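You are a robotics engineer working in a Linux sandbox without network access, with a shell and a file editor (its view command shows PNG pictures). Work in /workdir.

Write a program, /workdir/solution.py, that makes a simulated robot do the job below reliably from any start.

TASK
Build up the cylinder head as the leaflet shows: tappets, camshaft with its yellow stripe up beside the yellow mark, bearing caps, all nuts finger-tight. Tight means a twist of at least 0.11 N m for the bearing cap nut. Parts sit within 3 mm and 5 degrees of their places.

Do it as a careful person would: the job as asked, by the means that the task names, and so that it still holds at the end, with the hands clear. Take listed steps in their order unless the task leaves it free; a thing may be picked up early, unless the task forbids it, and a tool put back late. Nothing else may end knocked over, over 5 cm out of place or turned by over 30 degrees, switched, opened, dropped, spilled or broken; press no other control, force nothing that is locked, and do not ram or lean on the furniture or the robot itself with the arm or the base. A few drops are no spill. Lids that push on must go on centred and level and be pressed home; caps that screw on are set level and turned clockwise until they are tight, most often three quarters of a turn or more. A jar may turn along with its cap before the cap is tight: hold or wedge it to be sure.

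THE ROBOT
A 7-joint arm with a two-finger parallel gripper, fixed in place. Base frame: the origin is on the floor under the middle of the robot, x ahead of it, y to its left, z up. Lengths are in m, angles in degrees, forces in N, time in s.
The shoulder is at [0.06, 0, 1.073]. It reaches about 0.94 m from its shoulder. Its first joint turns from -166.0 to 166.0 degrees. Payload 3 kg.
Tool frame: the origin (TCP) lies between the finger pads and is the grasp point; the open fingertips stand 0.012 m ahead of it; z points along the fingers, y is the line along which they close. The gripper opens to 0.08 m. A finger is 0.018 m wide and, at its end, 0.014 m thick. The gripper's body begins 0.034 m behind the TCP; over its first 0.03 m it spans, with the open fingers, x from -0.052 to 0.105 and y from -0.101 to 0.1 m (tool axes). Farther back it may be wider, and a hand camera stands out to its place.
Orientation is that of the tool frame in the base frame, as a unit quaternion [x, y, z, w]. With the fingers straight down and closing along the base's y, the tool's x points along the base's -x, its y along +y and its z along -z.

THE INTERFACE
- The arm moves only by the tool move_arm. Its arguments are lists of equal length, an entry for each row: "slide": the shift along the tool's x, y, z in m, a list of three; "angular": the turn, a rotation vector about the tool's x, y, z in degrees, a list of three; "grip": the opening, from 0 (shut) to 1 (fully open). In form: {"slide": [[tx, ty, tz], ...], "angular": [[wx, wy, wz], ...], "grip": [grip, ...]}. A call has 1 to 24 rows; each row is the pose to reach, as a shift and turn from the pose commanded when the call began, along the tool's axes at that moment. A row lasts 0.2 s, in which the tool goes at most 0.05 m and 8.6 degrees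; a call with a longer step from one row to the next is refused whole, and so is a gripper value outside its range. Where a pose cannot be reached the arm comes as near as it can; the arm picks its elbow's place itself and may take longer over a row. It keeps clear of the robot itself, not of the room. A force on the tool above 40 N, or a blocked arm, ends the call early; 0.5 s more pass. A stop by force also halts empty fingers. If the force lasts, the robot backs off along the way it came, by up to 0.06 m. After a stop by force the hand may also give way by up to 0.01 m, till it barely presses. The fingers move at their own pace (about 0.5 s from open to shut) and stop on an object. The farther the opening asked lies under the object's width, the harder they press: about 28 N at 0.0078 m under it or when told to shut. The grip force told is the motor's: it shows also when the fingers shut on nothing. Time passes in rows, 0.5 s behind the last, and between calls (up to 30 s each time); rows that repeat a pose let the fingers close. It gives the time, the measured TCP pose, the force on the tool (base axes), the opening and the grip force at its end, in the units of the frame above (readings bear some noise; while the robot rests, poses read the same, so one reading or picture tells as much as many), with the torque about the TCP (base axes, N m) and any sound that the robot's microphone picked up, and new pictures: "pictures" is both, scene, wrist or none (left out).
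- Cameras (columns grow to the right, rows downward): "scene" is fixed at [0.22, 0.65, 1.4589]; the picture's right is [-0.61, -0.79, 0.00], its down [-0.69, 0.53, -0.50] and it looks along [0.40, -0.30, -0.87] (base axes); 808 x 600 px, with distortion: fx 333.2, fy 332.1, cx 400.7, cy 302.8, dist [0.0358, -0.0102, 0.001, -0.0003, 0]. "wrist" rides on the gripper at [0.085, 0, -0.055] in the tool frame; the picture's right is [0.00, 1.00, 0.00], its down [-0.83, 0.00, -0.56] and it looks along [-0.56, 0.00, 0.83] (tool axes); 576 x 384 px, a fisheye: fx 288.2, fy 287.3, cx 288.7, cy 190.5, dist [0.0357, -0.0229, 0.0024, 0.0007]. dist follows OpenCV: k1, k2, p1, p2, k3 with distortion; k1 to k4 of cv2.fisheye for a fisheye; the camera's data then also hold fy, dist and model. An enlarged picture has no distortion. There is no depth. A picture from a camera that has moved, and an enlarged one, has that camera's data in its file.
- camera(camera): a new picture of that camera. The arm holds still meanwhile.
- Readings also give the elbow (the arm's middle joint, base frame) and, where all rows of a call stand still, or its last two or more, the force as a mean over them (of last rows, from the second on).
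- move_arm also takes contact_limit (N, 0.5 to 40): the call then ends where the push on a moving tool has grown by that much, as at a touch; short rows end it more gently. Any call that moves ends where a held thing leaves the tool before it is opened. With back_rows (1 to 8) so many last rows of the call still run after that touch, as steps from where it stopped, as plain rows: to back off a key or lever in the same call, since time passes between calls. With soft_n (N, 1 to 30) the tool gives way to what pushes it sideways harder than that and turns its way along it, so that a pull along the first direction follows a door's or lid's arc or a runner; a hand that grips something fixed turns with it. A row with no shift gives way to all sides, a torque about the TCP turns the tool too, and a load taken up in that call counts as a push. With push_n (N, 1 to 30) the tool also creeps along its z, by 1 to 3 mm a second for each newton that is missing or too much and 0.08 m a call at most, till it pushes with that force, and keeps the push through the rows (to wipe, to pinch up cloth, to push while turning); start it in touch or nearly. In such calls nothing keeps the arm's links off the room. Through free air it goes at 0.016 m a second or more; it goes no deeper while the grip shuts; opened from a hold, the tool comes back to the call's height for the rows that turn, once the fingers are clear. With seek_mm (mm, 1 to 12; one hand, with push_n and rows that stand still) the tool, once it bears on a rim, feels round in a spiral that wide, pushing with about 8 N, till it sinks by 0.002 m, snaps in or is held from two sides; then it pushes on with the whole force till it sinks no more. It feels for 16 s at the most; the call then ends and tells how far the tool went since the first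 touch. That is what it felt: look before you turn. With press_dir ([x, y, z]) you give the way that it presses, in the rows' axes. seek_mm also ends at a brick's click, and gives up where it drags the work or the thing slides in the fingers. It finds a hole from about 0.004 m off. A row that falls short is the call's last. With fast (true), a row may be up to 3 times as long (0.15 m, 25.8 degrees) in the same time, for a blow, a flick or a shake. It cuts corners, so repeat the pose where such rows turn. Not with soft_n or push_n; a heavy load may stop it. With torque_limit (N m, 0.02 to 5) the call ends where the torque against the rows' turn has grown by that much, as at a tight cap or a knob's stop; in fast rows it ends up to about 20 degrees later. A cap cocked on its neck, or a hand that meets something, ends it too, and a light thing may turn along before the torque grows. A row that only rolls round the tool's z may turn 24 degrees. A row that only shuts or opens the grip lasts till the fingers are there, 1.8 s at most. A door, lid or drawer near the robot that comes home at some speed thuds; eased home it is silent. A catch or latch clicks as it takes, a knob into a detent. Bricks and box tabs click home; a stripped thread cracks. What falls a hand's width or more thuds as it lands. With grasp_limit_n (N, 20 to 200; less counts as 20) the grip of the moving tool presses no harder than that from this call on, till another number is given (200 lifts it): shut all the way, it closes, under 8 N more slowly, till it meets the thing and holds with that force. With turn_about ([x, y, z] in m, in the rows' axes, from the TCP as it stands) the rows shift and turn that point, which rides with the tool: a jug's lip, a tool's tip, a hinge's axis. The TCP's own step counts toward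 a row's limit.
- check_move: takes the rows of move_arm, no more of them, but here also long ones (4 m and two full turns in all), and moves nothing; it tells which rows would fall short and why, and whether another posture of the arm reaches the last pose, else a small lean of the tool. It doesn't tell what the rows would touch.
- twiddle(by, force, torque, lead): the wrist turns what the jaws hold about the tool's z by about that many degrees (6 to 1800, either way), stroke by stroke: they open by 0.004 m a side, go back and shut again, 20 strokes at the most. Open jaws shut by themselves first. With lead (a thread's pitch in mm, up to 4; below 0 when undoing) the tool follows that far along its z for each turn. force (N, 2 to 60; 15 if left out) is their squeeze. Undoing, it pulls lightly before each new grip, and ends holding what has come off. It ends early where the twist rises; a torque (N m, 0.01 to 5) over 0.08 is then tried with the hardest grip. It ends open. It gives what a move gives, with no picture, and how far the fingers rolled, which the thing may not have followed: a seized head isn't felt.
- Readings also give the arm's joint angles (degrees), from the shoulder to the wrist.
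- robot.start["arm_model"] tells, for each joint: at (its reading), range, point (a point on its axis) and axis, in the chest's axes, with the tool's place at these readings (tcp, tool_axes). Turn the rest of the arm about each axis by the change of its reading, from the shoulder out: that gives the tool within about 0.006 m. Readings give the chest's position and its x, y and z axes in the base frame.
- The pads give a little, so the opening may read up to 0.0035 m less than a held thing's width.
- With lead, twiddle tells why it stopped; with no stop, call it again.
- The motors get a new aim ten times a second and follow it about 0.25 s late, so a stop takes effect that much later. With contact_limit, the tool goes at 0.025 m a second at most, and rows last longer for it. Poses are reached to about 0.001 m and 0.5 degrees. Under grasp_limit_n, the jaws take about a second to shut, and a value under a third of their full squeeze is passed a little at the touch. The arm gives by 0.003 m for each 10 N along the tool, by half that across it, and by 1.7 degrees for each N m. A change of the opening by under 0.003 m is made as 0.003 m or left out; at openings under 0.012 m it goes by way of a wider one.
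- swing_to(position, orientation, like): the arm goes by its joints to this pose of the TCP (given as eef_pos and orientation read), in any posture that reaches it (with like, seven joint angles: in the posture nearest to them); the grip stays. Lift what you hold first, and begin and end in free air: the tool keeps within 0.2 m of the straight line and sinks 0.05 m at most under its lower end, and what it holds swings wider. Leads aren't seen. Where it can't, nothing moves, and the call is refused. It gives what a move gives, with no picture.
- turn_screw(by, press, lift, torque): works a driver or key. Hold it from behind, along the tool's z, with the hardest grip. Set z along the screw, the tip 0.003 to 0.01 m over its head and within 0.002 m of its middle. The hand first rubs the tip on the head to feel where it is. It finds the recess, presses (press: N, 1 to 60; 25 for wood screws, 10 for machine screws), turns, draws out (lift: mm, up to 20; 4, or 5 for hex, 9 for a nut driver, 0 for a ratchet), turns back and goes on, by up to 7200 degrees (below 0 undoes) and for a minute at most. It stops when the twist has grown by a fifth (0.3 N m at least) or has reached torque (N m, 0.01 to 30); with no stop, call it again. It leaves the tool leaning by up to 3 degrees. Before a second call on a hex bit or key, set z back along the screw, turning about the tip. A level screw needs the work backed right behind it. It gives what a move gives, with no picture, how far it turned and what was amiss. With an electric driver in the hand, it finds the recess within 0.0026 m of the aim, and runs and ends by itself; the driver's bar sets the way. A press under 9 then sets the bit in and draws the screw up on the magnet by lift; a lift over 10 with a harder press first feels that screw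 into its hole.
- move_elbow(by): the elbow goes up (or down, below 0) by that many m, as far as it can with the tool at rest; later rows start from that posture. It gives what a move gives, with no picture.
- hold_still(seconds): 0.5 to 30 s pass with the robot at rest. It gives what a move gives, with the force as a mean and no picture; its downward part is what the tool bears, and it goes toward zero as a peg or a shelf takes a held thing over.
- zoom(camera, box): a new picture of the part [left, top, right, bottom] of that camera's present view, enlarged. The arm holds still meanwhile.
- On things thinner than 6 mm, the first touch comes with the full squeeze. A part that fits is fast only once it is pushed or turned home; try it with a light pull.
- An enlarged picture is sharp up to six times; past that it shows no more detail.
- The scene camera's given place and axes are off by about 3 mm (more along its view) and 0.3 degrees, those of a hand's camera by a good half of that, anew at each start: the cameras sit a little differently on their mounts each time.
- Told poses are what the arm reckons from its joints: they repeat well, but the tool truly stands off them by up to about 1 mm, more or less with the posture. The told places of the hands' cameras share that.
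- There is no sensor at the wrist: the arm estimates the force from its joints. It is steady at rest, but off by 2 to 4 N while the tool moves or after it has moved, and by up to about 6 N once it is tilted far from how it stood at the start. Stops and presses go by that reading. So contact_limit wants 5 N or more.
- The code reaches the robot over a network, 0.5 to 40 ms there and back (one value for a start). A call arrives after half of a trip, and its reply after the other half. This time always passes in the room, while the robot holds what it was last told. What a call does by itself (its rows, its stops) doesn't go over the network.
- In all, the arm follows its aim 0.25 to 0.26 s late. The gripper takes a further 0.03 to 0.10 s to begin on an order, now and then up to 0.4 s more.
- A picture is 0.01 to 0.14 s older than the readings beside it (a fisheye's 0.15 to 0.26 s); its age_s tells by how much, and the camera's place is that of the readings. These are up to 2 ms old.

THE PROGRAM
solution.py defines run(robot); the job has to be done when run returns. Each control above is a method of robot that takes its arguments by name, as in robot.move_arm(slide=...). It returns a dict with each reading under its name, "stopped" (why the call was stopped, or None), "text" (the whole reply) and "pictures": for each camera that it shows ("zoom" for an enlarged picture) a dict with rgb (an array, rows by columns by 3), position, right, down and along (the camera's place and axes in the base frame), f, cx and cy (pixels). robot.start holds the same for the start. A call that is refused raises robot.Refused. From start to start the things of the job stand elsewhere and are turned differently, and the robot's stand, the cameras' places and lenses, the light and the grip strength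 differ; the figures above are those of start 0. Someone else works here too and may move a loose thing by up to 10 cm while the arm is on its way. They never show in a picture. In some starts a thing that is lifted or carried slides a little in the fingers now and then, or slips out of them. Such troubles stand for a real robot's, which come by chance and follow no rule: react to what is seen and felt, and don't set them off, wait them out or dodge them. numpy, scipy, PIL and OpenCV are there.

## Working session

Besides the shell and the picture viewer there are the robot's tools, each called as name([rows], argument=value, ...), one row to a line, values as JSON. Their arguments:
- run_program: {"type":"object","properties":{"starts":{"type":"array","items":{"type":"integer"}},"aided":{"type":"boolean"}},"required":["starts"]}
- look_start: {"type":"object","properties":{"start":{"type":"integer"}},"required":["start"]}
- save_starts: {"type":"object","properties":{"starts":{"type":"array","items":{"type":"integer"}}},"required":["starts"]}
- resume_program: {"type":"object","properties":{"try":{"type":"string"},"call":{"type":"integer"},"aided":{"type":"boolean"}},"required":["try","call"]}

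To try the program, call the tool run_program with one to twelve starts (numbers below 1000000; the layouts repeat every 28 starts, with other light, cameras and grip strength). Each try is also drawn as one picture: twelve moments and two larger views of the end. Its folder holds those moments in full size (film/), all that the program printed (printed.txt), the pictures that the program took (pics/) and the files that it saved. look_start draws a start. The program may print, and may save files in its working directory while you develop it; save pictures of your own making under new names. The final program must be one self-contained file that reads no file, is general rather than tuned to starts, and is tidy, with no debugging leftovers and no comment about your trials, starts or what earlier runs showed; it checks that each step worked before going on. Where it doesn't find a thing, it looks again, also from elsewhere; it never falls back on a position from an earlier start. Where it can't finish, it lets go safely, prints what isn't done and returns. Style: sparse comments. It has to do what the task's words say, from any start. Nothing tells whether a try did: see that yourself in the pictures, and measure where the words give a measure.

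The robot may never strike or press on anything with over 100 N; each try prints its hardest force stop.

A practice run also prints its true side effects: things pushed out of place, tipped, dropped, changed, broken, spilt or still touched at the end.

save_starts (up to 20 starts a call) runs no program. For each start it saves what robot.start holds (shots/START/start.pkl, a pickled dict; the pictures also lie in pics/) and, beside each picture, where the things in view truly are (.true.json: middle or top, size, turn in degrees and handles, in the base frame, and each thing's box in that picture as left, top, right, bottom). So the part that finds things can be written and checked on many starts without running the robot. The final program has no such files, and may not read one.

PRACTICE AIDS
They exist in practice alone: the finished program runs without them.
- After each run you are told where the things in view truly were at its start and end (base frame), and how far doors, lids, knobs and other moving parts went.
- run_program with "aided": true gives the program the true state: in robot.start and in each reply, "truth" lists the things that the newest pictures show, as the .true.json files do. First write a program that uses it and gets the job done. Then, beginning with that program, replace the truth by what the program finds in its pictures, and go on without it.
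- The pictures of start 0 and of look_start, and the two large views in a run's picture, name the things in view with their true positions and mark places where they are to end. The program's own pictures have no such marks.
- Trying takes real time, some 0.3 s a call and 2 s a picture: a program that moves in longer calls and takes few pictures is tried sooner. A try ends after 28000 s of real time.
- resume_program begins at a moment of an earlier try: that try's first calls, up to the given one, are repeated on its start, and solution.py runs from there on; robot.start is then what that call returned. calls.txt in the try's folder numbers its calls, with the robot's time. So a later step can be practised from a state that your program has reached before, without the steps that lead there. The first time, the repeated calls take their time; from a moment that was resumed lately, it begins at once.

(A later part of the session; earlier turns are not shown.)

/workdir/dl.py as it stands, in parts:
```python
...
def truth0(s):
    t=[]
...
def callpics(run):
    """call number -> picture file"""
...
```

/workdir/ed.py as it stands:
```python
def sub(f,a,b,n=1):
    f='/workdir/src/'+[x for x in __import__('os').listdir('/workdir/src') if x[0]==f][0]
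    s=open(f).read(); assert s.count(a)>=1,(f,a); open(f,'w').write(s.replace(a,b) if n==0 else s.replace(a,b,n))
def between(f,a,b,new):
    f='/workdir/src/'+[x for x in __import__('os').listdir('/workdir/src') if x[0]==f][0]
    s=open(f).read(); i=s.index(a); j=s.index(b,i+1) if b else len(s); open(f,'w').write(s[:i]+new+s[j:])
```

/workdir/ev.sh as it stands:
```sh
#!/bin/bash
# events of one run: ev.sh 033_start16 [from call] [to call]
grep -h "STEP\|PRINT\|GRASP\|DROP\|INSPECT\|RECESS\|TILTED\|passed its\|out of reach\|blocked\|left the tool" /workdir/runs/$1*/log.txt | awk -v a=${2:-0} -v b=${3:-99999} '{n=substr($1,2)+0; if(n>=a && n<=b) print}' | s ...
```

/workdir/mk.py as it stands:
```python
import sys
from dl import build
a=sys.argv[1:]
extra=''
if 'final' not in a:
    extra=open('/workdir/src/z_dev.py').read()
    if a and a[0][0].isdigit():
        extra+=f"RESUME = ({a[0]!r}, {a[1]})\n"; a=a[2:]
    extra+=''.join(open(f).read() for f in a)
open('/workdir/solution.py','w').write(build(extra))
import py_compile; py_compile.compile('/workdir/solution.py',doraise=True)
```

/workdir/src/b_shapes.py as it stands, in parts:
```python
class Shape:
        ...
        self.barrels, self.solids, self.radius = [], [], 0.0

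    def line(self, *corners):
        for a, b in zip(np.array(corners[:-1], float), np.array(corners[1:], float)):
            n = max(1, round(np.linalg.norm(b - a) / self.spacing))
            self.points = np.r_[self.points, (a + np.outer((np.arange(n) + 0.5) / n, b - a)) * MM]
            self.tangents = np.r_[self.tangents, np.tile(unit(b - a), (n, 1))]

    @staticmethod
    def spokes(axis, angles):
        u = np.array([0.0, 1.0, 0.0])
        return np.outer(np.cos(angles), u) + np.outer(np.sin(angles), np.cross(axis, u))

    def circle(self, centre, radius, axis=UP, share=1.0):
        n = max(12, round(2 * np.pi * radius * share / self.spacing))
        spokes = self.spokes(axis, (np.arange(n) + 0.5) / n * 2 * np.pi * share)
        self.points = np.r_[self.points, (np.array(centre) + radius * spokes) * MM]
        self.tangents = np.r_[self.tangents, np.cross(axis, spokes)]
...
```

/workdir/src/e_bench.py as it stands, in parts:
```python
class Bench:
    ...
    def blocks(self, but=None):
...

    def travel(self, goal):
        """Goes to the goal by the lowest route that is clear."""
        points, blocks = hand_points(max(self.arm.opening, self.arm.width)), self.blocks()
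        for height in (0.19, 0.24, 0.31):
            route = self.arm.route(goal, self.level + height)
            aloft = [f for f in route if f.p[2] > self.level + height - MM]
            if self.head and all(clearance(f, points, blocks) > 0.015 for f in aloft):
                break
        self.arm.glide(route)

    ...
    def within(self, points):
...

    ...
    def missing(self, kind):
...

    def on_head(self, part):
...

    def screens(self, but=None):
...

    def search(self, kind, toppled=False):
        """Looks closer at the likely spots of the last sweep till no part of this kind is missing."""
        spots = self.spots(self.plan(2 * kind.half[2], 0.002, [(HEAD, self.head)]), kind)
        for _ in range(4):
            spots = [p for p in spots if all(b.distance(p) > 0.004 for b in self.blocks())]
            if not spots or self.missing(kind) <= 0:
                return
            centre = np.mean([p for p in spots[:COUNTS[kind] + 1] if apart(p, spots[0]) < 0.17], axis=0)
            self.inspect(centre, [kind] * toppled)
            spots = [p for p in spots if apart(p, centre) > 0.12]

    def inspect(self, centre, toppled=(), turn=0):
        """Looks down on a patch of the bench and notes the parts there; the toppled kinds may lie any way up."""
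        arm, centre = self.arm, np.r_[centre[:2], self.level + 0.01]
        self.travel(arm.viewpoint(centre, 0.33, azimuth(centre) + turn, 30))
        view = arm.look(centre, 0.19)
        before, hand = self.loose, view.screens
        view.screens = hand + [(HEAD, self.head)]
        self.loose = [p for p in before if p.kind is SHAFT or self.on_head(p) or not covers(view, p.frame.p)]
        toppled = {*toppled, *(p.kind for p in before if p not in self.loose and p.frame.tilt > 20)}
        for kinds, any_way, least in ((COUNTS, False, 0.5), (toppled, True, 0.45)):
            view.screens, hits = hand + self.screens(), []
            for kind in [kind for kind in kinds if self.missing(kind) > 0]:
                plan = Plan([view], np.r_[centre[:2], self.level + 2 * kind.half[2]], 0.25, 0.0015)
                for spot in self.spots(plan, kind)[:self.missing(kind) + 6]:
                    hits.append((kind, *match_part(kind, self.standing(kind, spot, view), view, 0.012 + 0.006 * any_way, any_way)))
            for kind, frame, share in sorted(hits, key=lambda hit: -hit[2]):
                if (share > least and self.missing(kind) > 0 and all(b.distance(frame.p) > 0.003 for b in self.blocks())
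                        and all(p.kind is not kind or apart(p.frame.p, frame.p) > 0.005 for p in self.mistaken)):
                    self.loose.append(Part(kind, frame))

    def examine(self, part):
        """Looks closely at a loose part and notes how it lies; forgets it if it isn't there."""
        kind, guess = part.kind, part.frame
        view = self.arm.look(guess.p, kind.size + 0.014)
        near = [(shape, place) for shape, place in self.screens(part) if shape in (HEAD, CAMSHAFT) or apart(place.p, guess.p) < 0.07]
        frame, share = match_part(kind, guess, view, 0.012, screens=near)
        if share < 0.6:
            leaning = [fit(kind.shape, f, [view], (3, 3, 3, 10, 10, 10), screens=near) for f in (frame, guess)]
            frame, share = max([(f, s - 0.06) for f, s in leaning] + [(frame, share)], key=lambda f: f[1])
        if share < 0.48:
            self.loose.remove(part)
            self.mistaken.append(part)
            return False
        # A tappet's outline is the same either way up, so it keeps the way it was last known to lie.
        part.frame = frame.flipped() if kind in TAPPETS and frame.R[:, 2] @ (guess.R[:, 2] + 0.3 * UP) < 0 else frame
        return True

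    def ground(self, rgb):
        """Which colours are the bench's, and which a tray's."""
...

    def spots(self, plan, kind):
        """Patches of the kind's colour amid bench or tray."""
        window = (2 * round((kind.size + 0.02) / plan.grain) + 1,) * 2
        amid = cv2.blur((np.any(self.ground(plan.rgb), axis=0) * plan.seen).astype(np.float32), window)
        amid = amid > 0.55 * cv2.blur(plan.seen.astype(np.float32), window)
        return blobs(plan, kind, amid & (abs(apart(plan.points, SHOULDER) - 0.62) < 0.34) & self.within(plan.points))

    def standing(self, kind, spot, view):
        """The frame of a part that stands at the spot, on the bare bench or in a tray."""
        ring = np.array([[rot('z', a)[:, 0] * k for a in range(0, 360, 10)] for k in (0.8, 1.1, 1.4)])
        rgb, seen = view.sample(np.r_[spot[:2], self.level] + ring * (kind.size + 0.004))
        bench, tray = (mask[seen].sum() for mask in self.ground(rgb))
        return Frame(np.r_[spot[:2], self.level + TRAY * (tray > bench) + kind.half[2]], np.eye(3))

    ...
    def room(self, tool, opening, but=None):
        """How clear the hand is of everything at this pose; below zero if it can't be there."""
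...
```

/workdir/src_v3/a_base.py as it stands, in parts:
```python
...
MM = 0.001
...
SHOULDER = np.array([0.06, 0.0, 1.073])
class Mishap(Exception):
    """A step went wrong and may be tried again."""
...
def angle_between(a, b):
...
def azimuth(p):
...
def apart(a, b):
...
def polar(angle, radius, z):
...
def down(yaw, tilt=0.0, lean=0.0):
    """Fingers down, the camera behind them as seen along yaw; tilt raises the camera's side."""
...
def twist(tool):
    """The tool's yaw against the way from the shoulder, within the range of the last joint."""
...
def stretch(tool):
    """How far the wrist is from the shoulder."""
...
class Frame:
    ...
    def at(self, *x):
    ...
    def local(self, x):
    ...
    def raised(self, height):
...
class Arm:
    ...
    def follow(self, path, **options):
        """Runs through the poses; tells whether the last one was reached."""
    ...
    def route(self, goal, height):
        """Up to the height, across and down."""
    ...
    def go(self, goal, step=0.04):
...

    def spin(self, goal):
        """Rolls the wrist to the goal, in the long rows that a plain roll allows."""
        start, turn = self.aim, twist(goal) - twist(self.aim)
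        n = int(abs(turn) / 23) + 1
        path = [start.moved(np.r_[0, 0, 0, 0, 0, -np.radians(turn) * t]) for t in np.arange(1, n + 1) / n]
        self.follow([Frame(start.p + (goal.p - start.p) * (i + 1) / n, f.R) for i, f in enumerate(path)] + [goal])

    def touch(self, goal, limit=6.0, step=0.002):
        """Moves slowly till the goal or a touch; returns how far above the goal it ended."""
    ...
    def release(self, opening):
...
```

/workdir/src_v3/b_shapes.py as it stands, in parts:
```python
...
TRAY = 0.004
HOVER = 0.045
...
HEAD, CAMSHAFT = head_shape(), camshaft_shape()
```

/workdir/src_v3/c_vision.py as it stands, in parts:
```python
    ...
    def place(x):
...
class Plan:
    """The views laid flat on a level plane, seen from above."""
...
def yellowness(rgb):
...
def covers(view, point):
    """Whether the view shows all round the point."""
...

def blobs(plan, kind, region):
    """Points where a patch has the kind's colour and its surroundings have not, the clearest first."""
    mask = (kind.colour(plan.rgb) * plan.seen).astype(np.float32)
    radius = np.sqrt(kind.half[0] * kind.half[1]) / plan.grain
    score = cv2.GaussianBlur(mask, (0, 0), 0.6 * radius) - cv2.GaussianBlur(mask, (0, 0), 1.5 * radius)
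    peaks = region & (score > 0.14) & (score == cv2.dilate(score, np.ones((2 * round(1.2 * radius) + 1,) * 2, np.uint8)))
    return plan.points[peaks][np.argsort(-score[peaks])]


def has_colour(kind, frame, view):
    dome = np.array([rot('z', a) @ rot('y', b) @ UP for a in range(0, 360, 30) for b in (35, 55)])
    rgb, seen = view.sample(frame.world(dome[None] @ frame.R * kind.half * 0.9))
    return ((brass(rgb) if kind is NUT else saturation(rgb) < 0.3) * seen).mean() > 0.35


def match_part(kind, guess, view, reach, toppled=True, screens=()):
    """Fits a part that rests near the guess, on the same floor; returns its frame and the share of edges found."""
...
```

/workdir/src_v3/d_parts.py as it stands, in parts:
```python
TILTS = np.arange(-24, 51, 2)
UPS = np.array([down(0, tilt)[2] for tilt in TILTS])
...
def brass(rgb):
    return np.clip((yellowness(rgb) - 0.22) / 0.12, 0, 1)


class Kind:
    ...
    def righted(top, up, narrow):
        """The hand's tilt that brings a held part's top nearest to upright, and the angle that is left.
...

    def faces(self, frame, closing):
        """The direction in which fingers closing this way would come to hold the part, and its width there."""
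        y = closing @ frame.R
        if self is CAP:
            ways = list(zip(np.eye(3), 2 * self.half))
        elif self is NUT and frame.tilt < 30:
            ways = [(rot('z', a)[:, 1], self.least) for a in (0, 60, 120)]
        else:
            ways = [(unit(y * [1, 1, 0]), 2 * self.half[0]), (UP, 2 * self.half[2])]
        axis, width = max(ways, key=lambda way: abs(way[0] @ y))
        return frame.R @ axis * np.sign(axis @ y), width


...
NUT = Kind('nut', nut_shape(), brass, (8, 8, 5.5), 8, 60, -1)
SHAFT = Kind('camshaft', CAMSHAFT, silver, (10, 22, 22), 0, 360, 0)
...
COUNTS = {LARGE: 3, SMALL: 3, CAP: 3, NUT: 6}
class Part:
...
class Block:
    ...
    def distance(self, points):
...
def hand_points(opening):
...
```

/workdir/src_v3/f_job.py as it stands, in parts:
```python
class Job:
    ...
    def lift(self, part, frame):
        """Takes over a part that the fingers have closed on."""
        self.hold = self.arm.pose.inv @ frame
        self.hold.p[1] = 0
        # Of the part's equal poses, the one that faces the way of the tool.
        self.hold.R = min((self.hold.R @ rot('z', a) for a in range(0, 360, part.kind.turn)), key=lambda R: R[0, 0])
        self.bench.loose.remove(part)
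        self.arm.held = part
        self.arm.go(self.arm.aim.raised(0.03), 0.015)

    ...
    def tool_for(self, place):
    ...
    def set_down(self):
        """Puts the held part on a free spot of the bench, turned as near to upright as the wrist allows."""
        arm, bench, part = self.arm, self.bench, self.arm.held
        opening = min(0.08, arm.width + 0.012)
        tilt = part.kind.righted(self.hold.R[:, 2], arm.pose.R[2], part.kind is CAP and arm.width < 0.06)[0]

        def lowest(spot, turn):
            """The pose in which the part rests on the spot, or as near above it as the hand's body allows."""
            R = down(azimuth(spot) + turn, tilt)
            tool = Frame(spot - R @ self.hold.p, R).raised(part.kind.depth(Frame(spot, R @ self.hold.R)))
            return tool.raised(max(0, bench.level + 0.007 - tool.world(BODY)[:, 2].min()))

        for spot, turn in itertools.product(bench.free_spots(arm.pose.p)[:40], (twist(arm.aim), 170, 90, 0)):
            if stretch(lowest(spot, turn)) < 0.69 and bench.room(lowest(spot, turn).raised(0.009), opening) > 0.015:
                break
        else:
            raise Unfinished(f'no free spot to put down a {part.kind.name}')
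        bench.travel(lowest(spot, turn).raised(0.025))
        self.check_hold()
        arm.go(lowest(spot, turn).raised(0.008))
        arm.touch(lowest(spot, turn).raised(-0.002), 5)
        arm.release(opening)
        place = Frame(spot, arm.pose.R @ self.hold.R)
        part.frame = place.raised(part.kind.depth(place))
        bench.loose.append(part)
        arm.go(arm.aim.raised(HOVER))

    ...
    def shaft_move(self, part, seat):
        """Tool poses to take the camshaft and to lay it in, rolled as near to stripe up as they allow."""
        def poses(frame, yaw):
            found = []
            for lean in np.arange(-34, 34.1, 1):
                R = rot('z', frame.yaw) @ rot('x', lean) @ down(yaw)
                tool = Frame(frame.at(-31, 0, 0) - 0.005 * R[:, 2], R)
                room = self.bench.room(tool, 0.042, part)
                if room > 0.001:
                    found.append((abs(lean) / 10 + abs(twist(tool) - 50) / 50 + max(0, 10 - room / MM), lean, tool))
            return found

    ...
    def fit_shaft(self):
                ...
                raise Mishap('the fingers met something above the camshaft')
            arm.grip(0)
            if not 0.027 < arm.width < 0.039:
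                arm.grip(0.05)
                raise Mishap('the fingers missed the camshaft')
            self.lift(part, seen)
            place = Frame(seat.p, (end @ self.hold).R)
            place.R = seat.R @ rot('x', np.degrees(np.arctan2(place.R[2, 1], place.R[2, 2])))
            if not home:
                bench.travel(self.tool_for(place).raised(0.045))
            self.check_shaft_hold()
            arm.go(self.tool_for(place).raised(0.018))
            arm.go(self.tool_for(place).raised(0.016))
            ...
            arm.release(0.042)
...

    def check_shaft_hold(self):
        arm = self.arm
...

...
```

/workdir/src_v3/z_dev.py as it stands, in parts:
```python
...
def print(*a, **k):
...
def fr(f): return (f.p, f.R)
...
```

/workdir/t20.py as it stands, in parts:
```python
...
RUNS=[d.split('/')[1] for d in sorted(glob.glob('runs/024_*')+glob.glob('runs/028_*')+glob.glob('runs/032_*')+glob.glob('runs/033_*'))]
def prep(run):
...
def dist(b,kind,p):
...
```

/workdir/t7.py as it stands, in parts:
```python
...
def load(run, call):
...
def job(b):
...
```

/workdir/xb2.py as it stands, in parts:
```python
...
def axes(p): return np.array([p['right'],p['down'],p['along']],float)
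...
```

```bash
cd /workdir && python3 - <<'E'
from ed import *
sub('d','''    return np.clip((yellowness(rgb) - 0.22) / 0.12, 0, 1)
''','''    glare = (rgb[..., :2].min(-1) - 215) / 20
    return np.clip(np.maximum((yellowness(rgb) - 0.22) / 0.12, glare), 0, 1)
''')
between('c','def blobs(','def has_colour','''def blobs(plan, kind, weight):
    """Points where a patch has the kind's colour and its surroundings have not, the clearest first."""
    mask = (kind.colour(plan.rgb) * plan.seen).astype(np.float32)
    radius = np.sqrt(kind.half[0] * kind.half[1]) / plan.grain
    score = cv2.GaussianBlur(mask, (0, 0), 0.6 * radius) - cv2.GaussianBlur(mask, (0, 0), 1.5 * radius)
    peaks = (weight > 0) & (score > 0.14) & (score == cv2.dilate(score, np.ones((2 * round(1.2 * radius) + 1,) * 2, np.uint8)))
    return plan.points[peaks][np.argsort(-(score * weight)[peaks])]


''')
between('e','    def spots(','    def standing(','''    def spots(self, plan, kind):
        """Patches of the kind's colour amid bench or tray that no known thing accounts for, those in a tray first."""
        window = (2 * round((kind.size + 0.02) / plan.grain) + 1,) * 2
        bench, tray, seen = (cv2.blur((mask & plan.seen).astype(np.float32), window) for mask in (*self.ground(plan.rgb), True))
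        likely = (bench + tray > 0.55 * seen) & (abs(apart(plan.points, SHOULDER) - 0.62) < 0.36) & self.within(plan.points)
        return [p for p in blobs(plan, kind, likely * (1 + 2 * tray)) if self.vacant(p)]

    def vacant(self, point):
        return all(block.distance(point) > 0.003 for block in self.blocks())

''')
between('e','    def search(','    def examine(','''    def search(self, kind, toppled=False):
        """Looks closer at the likely spots of the last sweep till no part of this kind is missing."""
        spots = self.spots(self.plan(2 * kind.half[2], 0.002, self.screens()), kind)
        for _ in range(5):
            spots = [p for p in spots if self.vacant(p)]
            if not spots or self.missing(kind) <= 0:
                return
            centre = np.mean([p for p in spots[:self.missing(kind)] if apart(p, spots[0]) < 0.17], axis=0)
            self.inspect(centre, [kind] * toppled)
            spots = [p for p in spots if apart(p, centre) > 0.12]

    def inspect(self, centre, toppled=(), turn=0):
        """Looks down on a patch of the bench and notes the parts there; the toppled kinds may lie any way up."""
        arm, centre = self.arm, np.r_[centre[:2], self.level + 0.01]
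        self.travel(arm.viewpoint(centre, 0.33, azimuth(centre) + turn, 30))
        view = arm.look(centre, 0.19)
        before, hand = self.loose, view.screens
        view.screens = hand + [(HEAD, self.head)]
        self.loose = [p for p in before if p.kind is SHAFT or self.on_head(p) or not covers(view, p.frame.p)]
        toppled = {*toppled, *(p.kind for p in before if p not in self.loose and p.frame.tilt > 20)}
        for kinds, any_way, least in ((COUNTS, False, 0.5), (toppled, True, 0.45)):
            view.screens, hits = hand + self.screens(), []
            for kind in [kind for kind in kinds if self.missing(kind) > 0]:
                plan = Plan([view], np.r_[centre[:2], self.level + 2 * kind.half[2]], 0.25, 0.0015)
                for spot in self.spots(plan, kind)[:self.missing(kind) + 6]:
                    hits.append((kind, *match_part(kind, self.standing(kind, spot, view), view, 0.012 + 0.006 * any_way, any_way)))
            for kind, frame, share in sorted(hits, key=lambda hit: -hit[2]):
                if (share > least and self.missing(kind) > 0 and self.vacant(frame.p)
                        and all(p.kind is not kind or apart(p.frame.p, frame.p) > 0.005 for p in self.mistaken)):
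                    self.loose.append(Part(kind, frame))

''')
E
cat > t21.py <<'E'
from t20 import *
import t15
G=t15.__dict__
HITS=[]
_mp=G['match_part']
def mp(kind,*a,**k):
    f,s=_mp(kind,*a,**k); HITS.append((kind,f,s)); return f,s
G['match_part']=mp
class Fake:
    def __init__(s,P,v): s.v=v; s.mount,s.white=P.mount,P.white
    def viewpoint(s,*a): return None
    def look(s,*a): return s.v
def centre_of(b,v):
    d=v.eye.R[:,2]; return v.eye.p+d*(b.level+0.01-v.eye.p[2])/d[2]
if __name__=='__main__':
  for run in [r for r in RUNS if glob.glob(f'runs/{r}/ckpt*')][int(sys.argv[1])::2]:
    b=prep(run); P=b.arm; b.travel=lambda g:None
    cs=[c for c in sorted(P.m) if c<=b.first and 'zoom' in P.m[c]]
    cs=[c for c in cs if abs(np.linalg.norm(centre_of(b,P.view(c))-P.view(c).eye.p)-0.33)<0.03 and c>26]
    shaft=b.loose[:]; out=[]
    for c in cs:
        v=P.view(c); b.arm=Fake(P,v); b.loose=shaft[:]; HITS.clear()
        b.inspect(centre_of(b,v))
        for k in COUNTS:
            got=[(p,max(s for kk,f,s in HITS if f is p.frame)) for p in b.loose if p.kind is k]
            t=[s for p,s in got if dist(b,k,p.frame.p)<0.005]
            f=[(round(s,2),(b.head.local(p.frame.p)/MM).round().tolist()[:2]) for p,s in got if dist(b,k,p.frame.p)>=0.005]
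            fl=[s for kk,fr,s in HITS if kk is k and dist(b,k,fr.p)>0.02]
            z=[p for p,s in got if abs(p.frame.p[2]-k.half[2]-b.level-TRAY)>1e-3]
            if got: out.append(f"{c}:{k.name[:3]}{len(t)}({min(t+[1]):.2f}|{max(fl+[0]):.2f}){f or ''}{'Z'*len(z)}")
    print(run[2:],' '.join(out),flush=True)
E
time (python3 t21.py 0 > /tmp/o0 & python3 t21.py 1 > /tmp/o1; wait); sort /tmp/o0 /tmp/o1
```

```text
3_start16 31:lar3(0.77|0.00) 31:sma3(0.80|0.00) 33:bea3(0.75|0.26) 33:nut6(0.61|0.00)
3_start17 31:lar3(0.77|0.46) 31:sma3(0.80|0.00) 35:bea1(0.69|0.00) 39:bea3(0.62|0.00) 39:nut6(0.70|0.00)
3_start20 31:lar3(0.73|0.25) 31:sma3(0.78|0.00) 36:bea3(0.68|0.39) 36:nut6(0.69|0.00) 38:bea2(0.80|0.11) 38:nut6(0.69|0.00)
3_start22 31:lar3(0.73|0.34) 31:sma3(0.75|0.15) 35:lar1(0.83|0.23) 35:sma3(0.67|0.33) 38:bea3(0.61|0.47) 38:nut6(0.59|0.00) 40:bea1(0.55|0.52)[(np.float64(0.52), [216.0, -59.0])]Z 40:nut6(0.60|0.00)
3_start24 29:lar3(0.71|0.04) 29:sma3(0.78|0.00) 31:bea3(0.73|0.00) 31:nut6(0.66|0.00)
3_start26 30:lar3(0.76|0.00) 30:sma3(0.82|0.00) 32:bea3(0.73|0.26) 32:nut2(0.72|0.73)[(np.float64(0.73), [360.0, 28.0]), (np.float64(0.72), [409.0, -28.0]), (np.float64(0.72), [306.0, 33.0]), (np.float64(0.72), [414.0, 22.0])]
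4_start0 28:bea3(0.69|0.31) 28:nut6(0.59|0.00)
4_start1 28:lar3(0.74|0.37) 28:sma3(0.77|0.43) 30:bea3(0.72|0.40) 30:nut6(0.62|0.00)
4_start2 27:lar3(0.73|0.45) 27:sma3(0.81|0.00) 29:bea3(0.64|0.40) 29:nut6(0.67|0.00)
4_start3 28:lar3(0.77|0.00) 28:sma3(0.80|0.27) 30:bea3(0.62|0.40) 30:nut6(0.69|0.00) 32:bea3(0.77|0.26) 32:nut6(0.73|0.00)
4_start4 28:bea3(0.78|0.32) 28:nut6(0.69|0.00)
4_start5 28:bea3(0.70|0.33) 28:nut6(0.70|0.00)
4_start7 28:lar3(0.74|0.29) 28:sma3(0.79|0.00) 30:bea3(0.67|0.25) 30:nut6(0.62|0.00)
4_start8 28:lar3(0.74|0.18) 28:sma3(0.78|0.00) 30:bea3(0.61|0.34) 30:nut6(0.60|0.00) 34:bea3(0.55|0.22) 34:nut6(0.69|0.25)
8_start10 31:lar3(0.76|0.35) 31:sma3(0.77|0.00) 33:bea3(0.75|0.00) 33:nut6(0.74|0.00)
8_start12 29:lar3(0.75|0.03) 29:sma3(0.78|0.00) 31:bea3(0.80|0.24) 31:nut6(0.68|0.00)
8_start13 30:lar3(0.72|0.24) 30:sma3(0.82|0.00) 32:bea3(0.64|0.41) 32:nut6(0.64|0.00) 34:bea2(0.77|0.19) 34:nut6(0.72|0.00)
8_start14 31:lar3(0.80|0.36) 31:sma3(0.76|0.32) 33:bea3(0.77|0.39) 33:nut5(0.68|0.71)[(np.float64(0.71), [222.0, 19.0])]
8_start15 29:lar3(0.78|0.00) 29:sma3(0.72|0.00) 31:bea3(0.64|0.51) 31:nut6(0.67|0.00)
8_start16 31:lar3(0.78|0.00) 31:sma3(0.77|0.00) 33:bea3(0.72|0.32) 33:nut6(0.55|0.00)
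8_start17 31:lar3(0.77|0.40) 31:sma3(0.78|0.00) 35:bea1(0.70|0.00) 39:bea3(0.64|0.00) 39:nut6(0.68|0.00)
8_start18 29:lar3(0.72|0.29) 29:sma3(0.77|0.29) 31:bea3(0.71|0.26) 31:nut6(0.69|0.00)
8_start19 31:lar3(0.75|0.23) 31:sma3(0.77|0.00) 33:bea3(0.75|0.37) 33:nut6(0.61|0.00)
8_start20 31:lar3(0.72|0.27) 31:sma3(0.80|0.00) 36:bea3(0.71|0.39) 36:nut6(0.67|0.00) 38:bea2(0.80|0.00)[(np.float64(0.8), [424.0, 65.0])] 38:nut6(0.73|0.00)
real	0m48.266s
user	1m25.014s
sys	0m0.504s
```

```bash
cd /workdir && ./ev.sh 033_start24 380 480 170; cat sh.py; python3 -c "
from dl import *
print([c for c in sorted(callpics('033_start24')) if 385<c<480])"
```

```text
[381] TILTED cap nut [0.582, 0.32, 0.748] -129.0 95
[381] INSPECT [0.582, 0.199] ['nut'] missing [0, 0, 0, 0]
[383] GRASP nut [581.0, 320.0, 748.0] lies 95 final False tilt 30 askew 75 shift 0.0 w 16.0 room 2.3 err [-0.6, 0.3, 0.3] yaw -20.8 tt 95
[389] TILTED cap nut [0.563, 0.222, 0.775] -125.0 75
[395] TILTED cap nut [0.558, 0.226, 0.748] -149.0 102
[395] GRASP nut [558.0, 226.0, 747.0] lies 99 final False tilt -20 askew 29 shift 0.0 w 16.0 room 25.1 err [0.4, -0.2, -0.9] yaw -8.0 tt 102
[401] TILTED cap nut [0.563, 0.223, 0.785] -116.0 32
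[408] TILTED cap nut [0.577, 0.214, 0.748] -112.0 93
[410] GRASP nut [579.0, 213.0, 749.0] lies 93 final False tilt -20 askew 23 shift 0.0 w 16.0 room 43.5 err [1.6, -0.7, 0.8] yaw 29.8 tt 93
[416] TILTED cap nut [0.574, 0.217, 0.784] -113.0 23
[422] TILTED cap nut [0.562, 0.229, 0.748] -113.0 95
[425] GRASP nut [561.0, 229.0, 748.0] lies 95 final False tilt -20 askew 25 shift 0.0 w 16.0 room 21.0 err [-1.2, 0.2, 0.3] yaw -19.9 tt 95
[431] TILTED cap nut [0.563, 0.222, 0.784] -66.0 24
[438] TILTED cap nut [0.583, 0.213, 0.748] -113.0 95
[440] INSPECT [0.563, 0.222] ['nut'] missing [0, 0, 0, 0]
[445] GRASP nut [584.0, 213.0, 748.0] lies 95 final False tilt -20 askew 25 shift 0.0 w 16.0 room 40.1 err [1.2, 0.1, 0.5] yaw -20.8 tt 95
[451] TILTED cap nut [0.589, 0.212, 0.784] -67.0 25
[457] TILTED cap nut [0.57, 0.216, 0.748] -103.0 95
[459] INSPECT [0.588, 0.212] ['nut'] missing [0, 0, 0, 0]
[461] GRASP nut [570.0, 216.0, 748.0] lies 94 final False tilt -20 askew 24 shift 0.0 w 16.0 room 33.3 err [-0.2, -0.0, -0.1] yaw -20.0 tt 95
[467] TILTED cap nut [0.573, 0.217, 0.784] -55.0 25
[476] INSPECT [0.573, 0.217] ['nut'] missing [0, 0, 0, 0]
[476] PRINT Stopped: no nut could be taken. Not done: nut 6.
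import sys
from dl import *
run=glob.glob(f'/workdir/runs/{sys.argv[1]}*')[0].split('/')[-1]
cs=[int(x) for x in sys.argv[2:]]
show(run,cs,min(len(cs),4),None if len(cs)<3 else 384)
[389, 395, 401, 408, 410, 416, 422, 425, 431, 438, 440, 442, 445, 451, 457, 459, 461, 467, 474, 476]
```

```bash
cd /workdir && awk '{n=substr($1,2)+0; if(n>=410 && n<=422) print}' runs/033_start24/log.txt | grep -v "  zoom" | cut -c1-200 | grep -v "^\[4[12][02].*fit" ; python3 sh.py 033_start24 410 416 422 431
```

```text
[410 716s] GRASP nut [579.0, 213.0, 749.0] lies 93 final False tilt -20 askew 23 shift 0.0 w 16.0 room 43.5 err [1.6, -0.7, 0.8] yaw 29.8 true tilt 93
[411 718s]   mv 3  [0.5772, 0.2137, 0.7791] F [0.0, 2.0, 0.0] Mz -0.04 w 0.0317 0.1 j7 -144.2 elb 1.28  
[412 719s]   mv 6 {'contact_limit': 6.0} [0.5769, 0.2141, 0.7583] F [0.8, -0.2, -1.5] Mz -0.03 w 0.0317 0.0 j7 -144.4 elb 1.27  
[413 721s]   mv 3  [0.5769, 0.214, 0.7582] F [0.8, -0.2, -1.3] Mz -0.02 w 0.0148 40.5 j7 -144.4 elb 1.27  
[414 722s]   mv 5  [0.5773, 0.2143, 0.7883] F [0.3, 1.0, -2.5] Mz -0.14 w 0.0148 40.0 j7 -143.8 elb 1.28  
[415 726s]   mv 19  [0.5642, 0.2208, 0.7867] F [2.3, 0.1, 0.1] Mz -0.12 w 0.0148 40.1 j7 -27.4 elb 1.3  
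[416 726s] TILTED bearing cap nut [0.574, 0.217, 0.784] -113.0 23
[416 726s] fit nut [573.6, 216.8, 784.9] yaw 157.61 tilt 23.1 moved [0.3, -0.2, 0.8] [-0.0, 0.2, -0.0] share 0.84 err [-0.4, -0.2, 0.9] yaw 0.6 true tilt 23
[416 726s] fit nut [573.6, 216.8, 784.3] yaw 157.61 tilt 22.9 moved [2.1, -0.2, -0.7] [0.0, 0.4, 0.0] share 0.82 err [-0.4, -0.2, 0.3] yaw 0.6 true tilt 23
[416 726s] fit nut [573.6, 216.9, 783.3] yaw 157.61 tilt 23.1 moved [3.6, -0.2, -2.1] [-0.0, 0.2, 0.0] share 0.75 err [-0.4, -0.1, -0.7] yaw 0.6 true tilt 23
[416 726s] fit nut [573.6, 216.8, 784.9] yaw 157.61 tilt 23.3 moved [0.0, -0.0, -0.0] [0.0, 0.0, 0.0] share 0.84 err [-0.4, -0.2, 0.9] yaw 0.6 true tilt 23
[417 728s]   mv 3  [0.5631, 0.2216, 0.7693] F [2.8, -0.3, 1.2] Mz -0.14 w 0.0148 40.3 j7 -25.4 elb 1.29  
[418 730s]   mv 6 {'contact_limit': 5} [0.5636, 0.2214, 0.76] F [0.9, 1.3, 0.8] Mz -0.11 w 0.0148 40.4 j7 -24.4 elb 1.29  
[419 731s]   mv 3  [0.5636, 0.2214, 0.76] F [0.8, 1.4, 0.7] Mz -0.12 w 0.0268 0.1 j7 -24.4 elb 1.29  
[420 732s]   mv 4  [0.5632, 0.2219, 0.8048] F [2.1, 0.6, -0.3] Mz -0.23 w 0.0268 0.1 j7 -29.8 elb 1.32  
[421 736s]   mv 19  [0.5761, 0.216, 0.8041] F [1.5, 0.6, -0.7] Mz 0.17 w 0.0299 0.0 j7 -145.0 elb 1.29  
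[422 736s] TILTED bearing cap nut [0.562, 0.229, 0.748] -113.0 95
```

View /workdir/v/a.png

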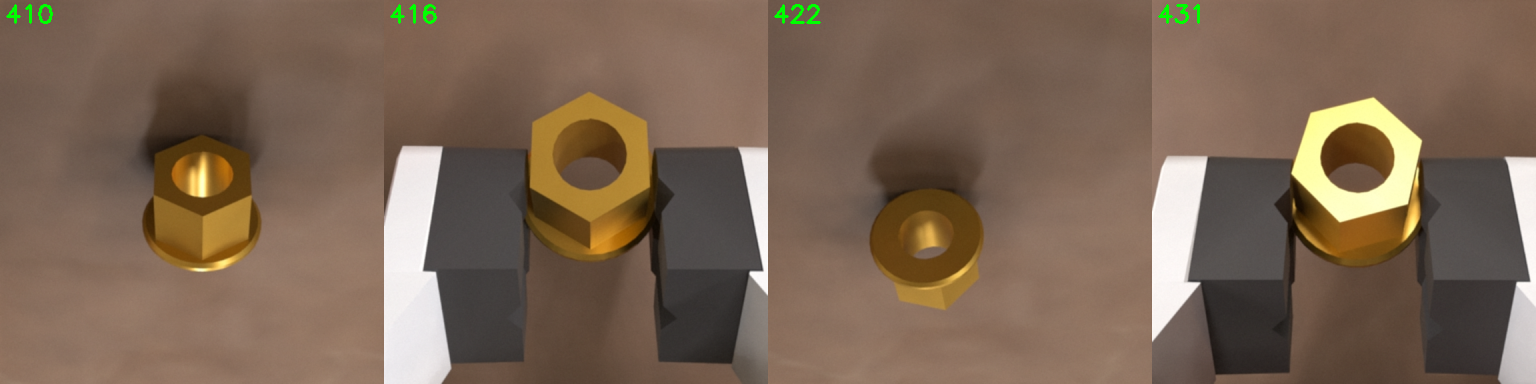

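```bash
cd /workdir && cat x1.py; cut -c1-170 runs/036_start22/log.txt | tail -22; python3 - <<'E'
from dl import *
for s in range(28):
    t=truth0(s); r=lambda x:np.hypot(x['centre'][0]-0.06,x['centre'][1])
    print(s,'%.2f/%.2f'%(min([r(x) for x in t if 'shaft' in x['name']]+[9]),min([r(x) for x in t if 'tappet' in x['name'] or 'cap' in x['name']])),end='; ')
E
```

```text
def run(robot):
    def pr(n, r): print(n, r['time_s'], r['eef_pos'], [round(x) for x in r['joint angles']], r['elbow'][2], r['stopped'], r['text'][-150:].replace('\n', ' ') if n[0] != 'm' else '')
    r = robot.start; pr('m0', r)
    r = robot.move_elbow(by=0.3); pr('elbow', r)
    R = Rotation.from_quat(r['orientation']).as_matrix(); up = UP @ R
    r = robot.move_arm(slide=[(up*0.04*i).tolist() for i in range(1, 8)], angular=[[0,0,0]]*7, grip=[0.5]*7); pr('mv up', r)
    r = robot.move_elbow(by=0.3); pr('elbow', r)
    az = azimuth(np.array(r['eef_pos']))
    r = robot.swing_to(position=polar(az, 0.45, 1.1).tolist(), orientation=Rotation.from_matrix(down(az + 90)).as_quat().tolist(), like=[az, -20, 0, 130, 0, 70, -80]); pr('swing', r)
[0 0s] PRINT m0 284.5 [0.3408, 0.2425, 0.8189] [128, -38, -108, 157, -97, 29, -31] 1.3061 None 
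[0 0s] PRINT elbow 286.0 [0.341, 0.2422, 0.8188] [160, -15, -137, 157, -85, 4, -31] 1.3631 None ed as far as the arm can: row 1 chest position: [0.0002, -0.0002, 1.073] c
[0 0s] PRINT mv up 289.3 [0.3404, 0.243, 1.0981] [88, -55, -42, 153, -40, 64, -65] 1.306 None 
[0 0s] PRINT elbow 290.8 [0.3398, 0.2428, 1.098] [55, -42, -14, 156, -10, 53, -88] 1.3608 None of reach, approached as far as the arm can: row 1 chest position: [0.0, 0.0
[0 0s] PRINT swing 293.0 [0.3992, 0.2945, 1.1005] [46, -18, -5, 134, -2, 65, -89] 1.399 None  elbow: [0.0498, -0.0201, 1.399] chest position: [0.0001, 0.0002, 1.073] ches
0 0.54/0.66; 1 0.49/0.60; 2 0.49/0.62; 3 0.35/0.48; 4 0.40/0.57; 5 0.41/0.57; 6 0.38/0.56; 7 0.54/0.62; 8 0.35/0.51; 9 0.51/0.57; 10 0.54/0.64; 11 0.39/0.48; 12 0.45/0.62; 13 0.40/0.49; 14 0.48/0.63; 15 0.47/0.60; 16 0.51/0.62; 17 0.47/0.45; 18 0.43/0.60; 19 0.48/0.63; 20 0.39/0.52; 21 0.37/0.57; 22 0.37/0.45; 23 0.42/0.51; 24 0.49/0.66; 25 0.41/0.49; 26 0.51/0.68; 27 0.39/0.52; 
```

```bash
cd /workdir && python3 - <<'E'
from ed import *
between('d','    @staticmethod\n    def righted','    def faces','''    def righted(self, top, up, narrow):
        """The hand's tilt that brings a held part's top nearest to upright, and the angle that is left.

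        top and up are given in the tool's axes. A cap held by its narrow sides can't be turned over,
        and a steeply tilted hand can't bring a nut down to the bench.
        """
        left = angle_between(UPS, top)
        best = np.argmin(left * (not narrow or left.min() < 15) + 0.2 * angle_between(UPS, up) + 99 * (self is NUT) * (TILTS > 40))
        return TILTS[best], left[best]

''')
sub('a','''    def spin(self, goal):''','''    def unwind(self):
        """Brings the elbow back up after a pose close to the base has swung it aside."""
        if abs(self.reply['joint angles'][2]) < 50 or self.held:
            return
        angle = azimuth(self.aim.p)
        high = Frame(polar(angle, 0.45, SHOULDER[2] + 0.03), down(angle + 90))
        self.follow(self.route(Frame(high.p, self.aim.R), high.p[2]))
        with contextlib.suppress(self.robot.Refused):
            self.reply = self.robot.swing_to(position=high.p.tolist(), orientation=Rotation.from_matrix(high.R).as_quat().tolist(),
                                             like=[angle, -20, 0, 130, 0, 70, -80])
        self.aim = self.pose

    def spin(self, goal):''')
sub('e','''        points, blocks = hand_points(max(self.arm.opening''','''        self.arm.unwind()
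        points, blocks = hand_points(max(self.arm.opening''')
sub('f','''                    found.append((abs(lean) / 10 + abs(twist(tool) - 50) / 50 + max(0, 10 - room / MM), lean, tool))
''','''                    cramped = max(0, 10 - room / MM) + 300 * max(0, 0.32 - stretch(tool))
                    found.append((abs(lean) / 10 + abs(twist(tool) - 50) / 50 + cramped, lean, tool))
''')
sub('f','''        for _ in range(4):
            part = next(''','''        for _ in range(8):
            part = next(''')
between('f','''            if not home:
                bench.travel(self.tool_for(place)''','''    def check_shaft_hold''','''            self.lay_shaft(place)
        raise Mishap('the camshaft does not lie home with its stripe up')

    def lay_shaft(self, place):
        arm, part = self.arm, self.arm.held
        if apart(place.p, (arm.pose @ self.hold).p) > 0.004:
            self.bench.travel(self.tool_for(place).raised(HOVER))
        self.check_shaft_hold()
        arm.go(self.tool_for(place).raised(0.018))
        arm.go(self.tool_for(place).raised(0.016))
        arm.touch(self.tool_for(place).raised(-0.004), 8)
        arm.release(0.042)
        part.frame = place
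        self.bench.loose.append(part)
        arm.go(arm.aim.raised(HOVER), 0.02)

''')
sub('f','''        self.bench.loose.remove(part)
        self.arm.held = part
''','''        self.bench.loose.remove(part)
        self.arm.held, part.frame = part, frame
''')
sub('f','''        arm, bench, part = self.arm, self.bench, self.arm.held
        opening = min(0.08, arm.width + 0.012)
''','''        arm, bench, part = self.arm, self.bench, self.arm.held
        if part.kind is SHAFT:
            return self.lay_shaft(part.frame)
        opening = min(0.08, arm.width + 0.012)
''')
E
cat > t22.py <<'E'
from t7 import *
for run in sorted(glob.glob('runs/028_*')+glob.glob('runs/033_*')+glob.glob('runs/024_*')):
    run=run[5:]
    ck=sorted(glob.glob(f'runs/{run}/ckpt_*.pkl'),key=lambda f:int(f.split('_')[-1][:-4]))
    if not ck: continue
    b=load(run,int(ck[0].split('_')[-1][:-4])); j=job(b)
    part=next(p for p in b.loose if p.kind is SHAFT); b.loose=[part]
    if apart(part.frame.p,SHOULDER)>0.42: continue
    a,e=j.shaft_move(part,Frame(b.head.at(0,0,24),b.head.R))
    print(run,'r %.3f'%apart(a.p,SHOULDER),'stretch %.3f %.3f'%(stretch(a),stretch(e)),'lean %.0f %.0f'%(180-a.tilt,180-e.tilt),'twist %.0f %.0f'%(twist(a),twist(e)),'room %.1f %.1f'%(b.room(a,0.042,part)/MM,b.room(e,0.042,part)/MM))
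E
python3 t22.py
```

```text
024_start3 r 0.360 stretch 0.321 0.535 lean 11 11 twist 67 67 room 12.9 5.4
024_start4 r 0.401 stretch 0.321 0.499 lean 2 2 twist 77 83 room 9.6 7.7
024_start5 r 0.410 stretch 0.309 0.465 lean 10 10 twist 80 77 room 10.6 5.4
024_start8 r 0.345 stretch 0.285 0.466 lean 4 4 twist -94 72 room 10.2 6.9
028_start13 r 0.412 stretch 0.298 0.405 lean 20 20 twist 60 71 room 10.1 4.0
028_start20 r 0.392 stretch 0.277 0.405 lean 19 19 twist 79 77 room 10.2 4.5
033_start20 r 0.394 stretch 0.278 0.405 lean 19 19 twist 79 77 room 9.2 4.5
033_start22 r 0.374 stretch 0.265 0.402 lean 15 15 twist 94 88 room 11.1 6.2
```

```bash
cd /workdir && python3 mk.py
```

```text
(no output)
```

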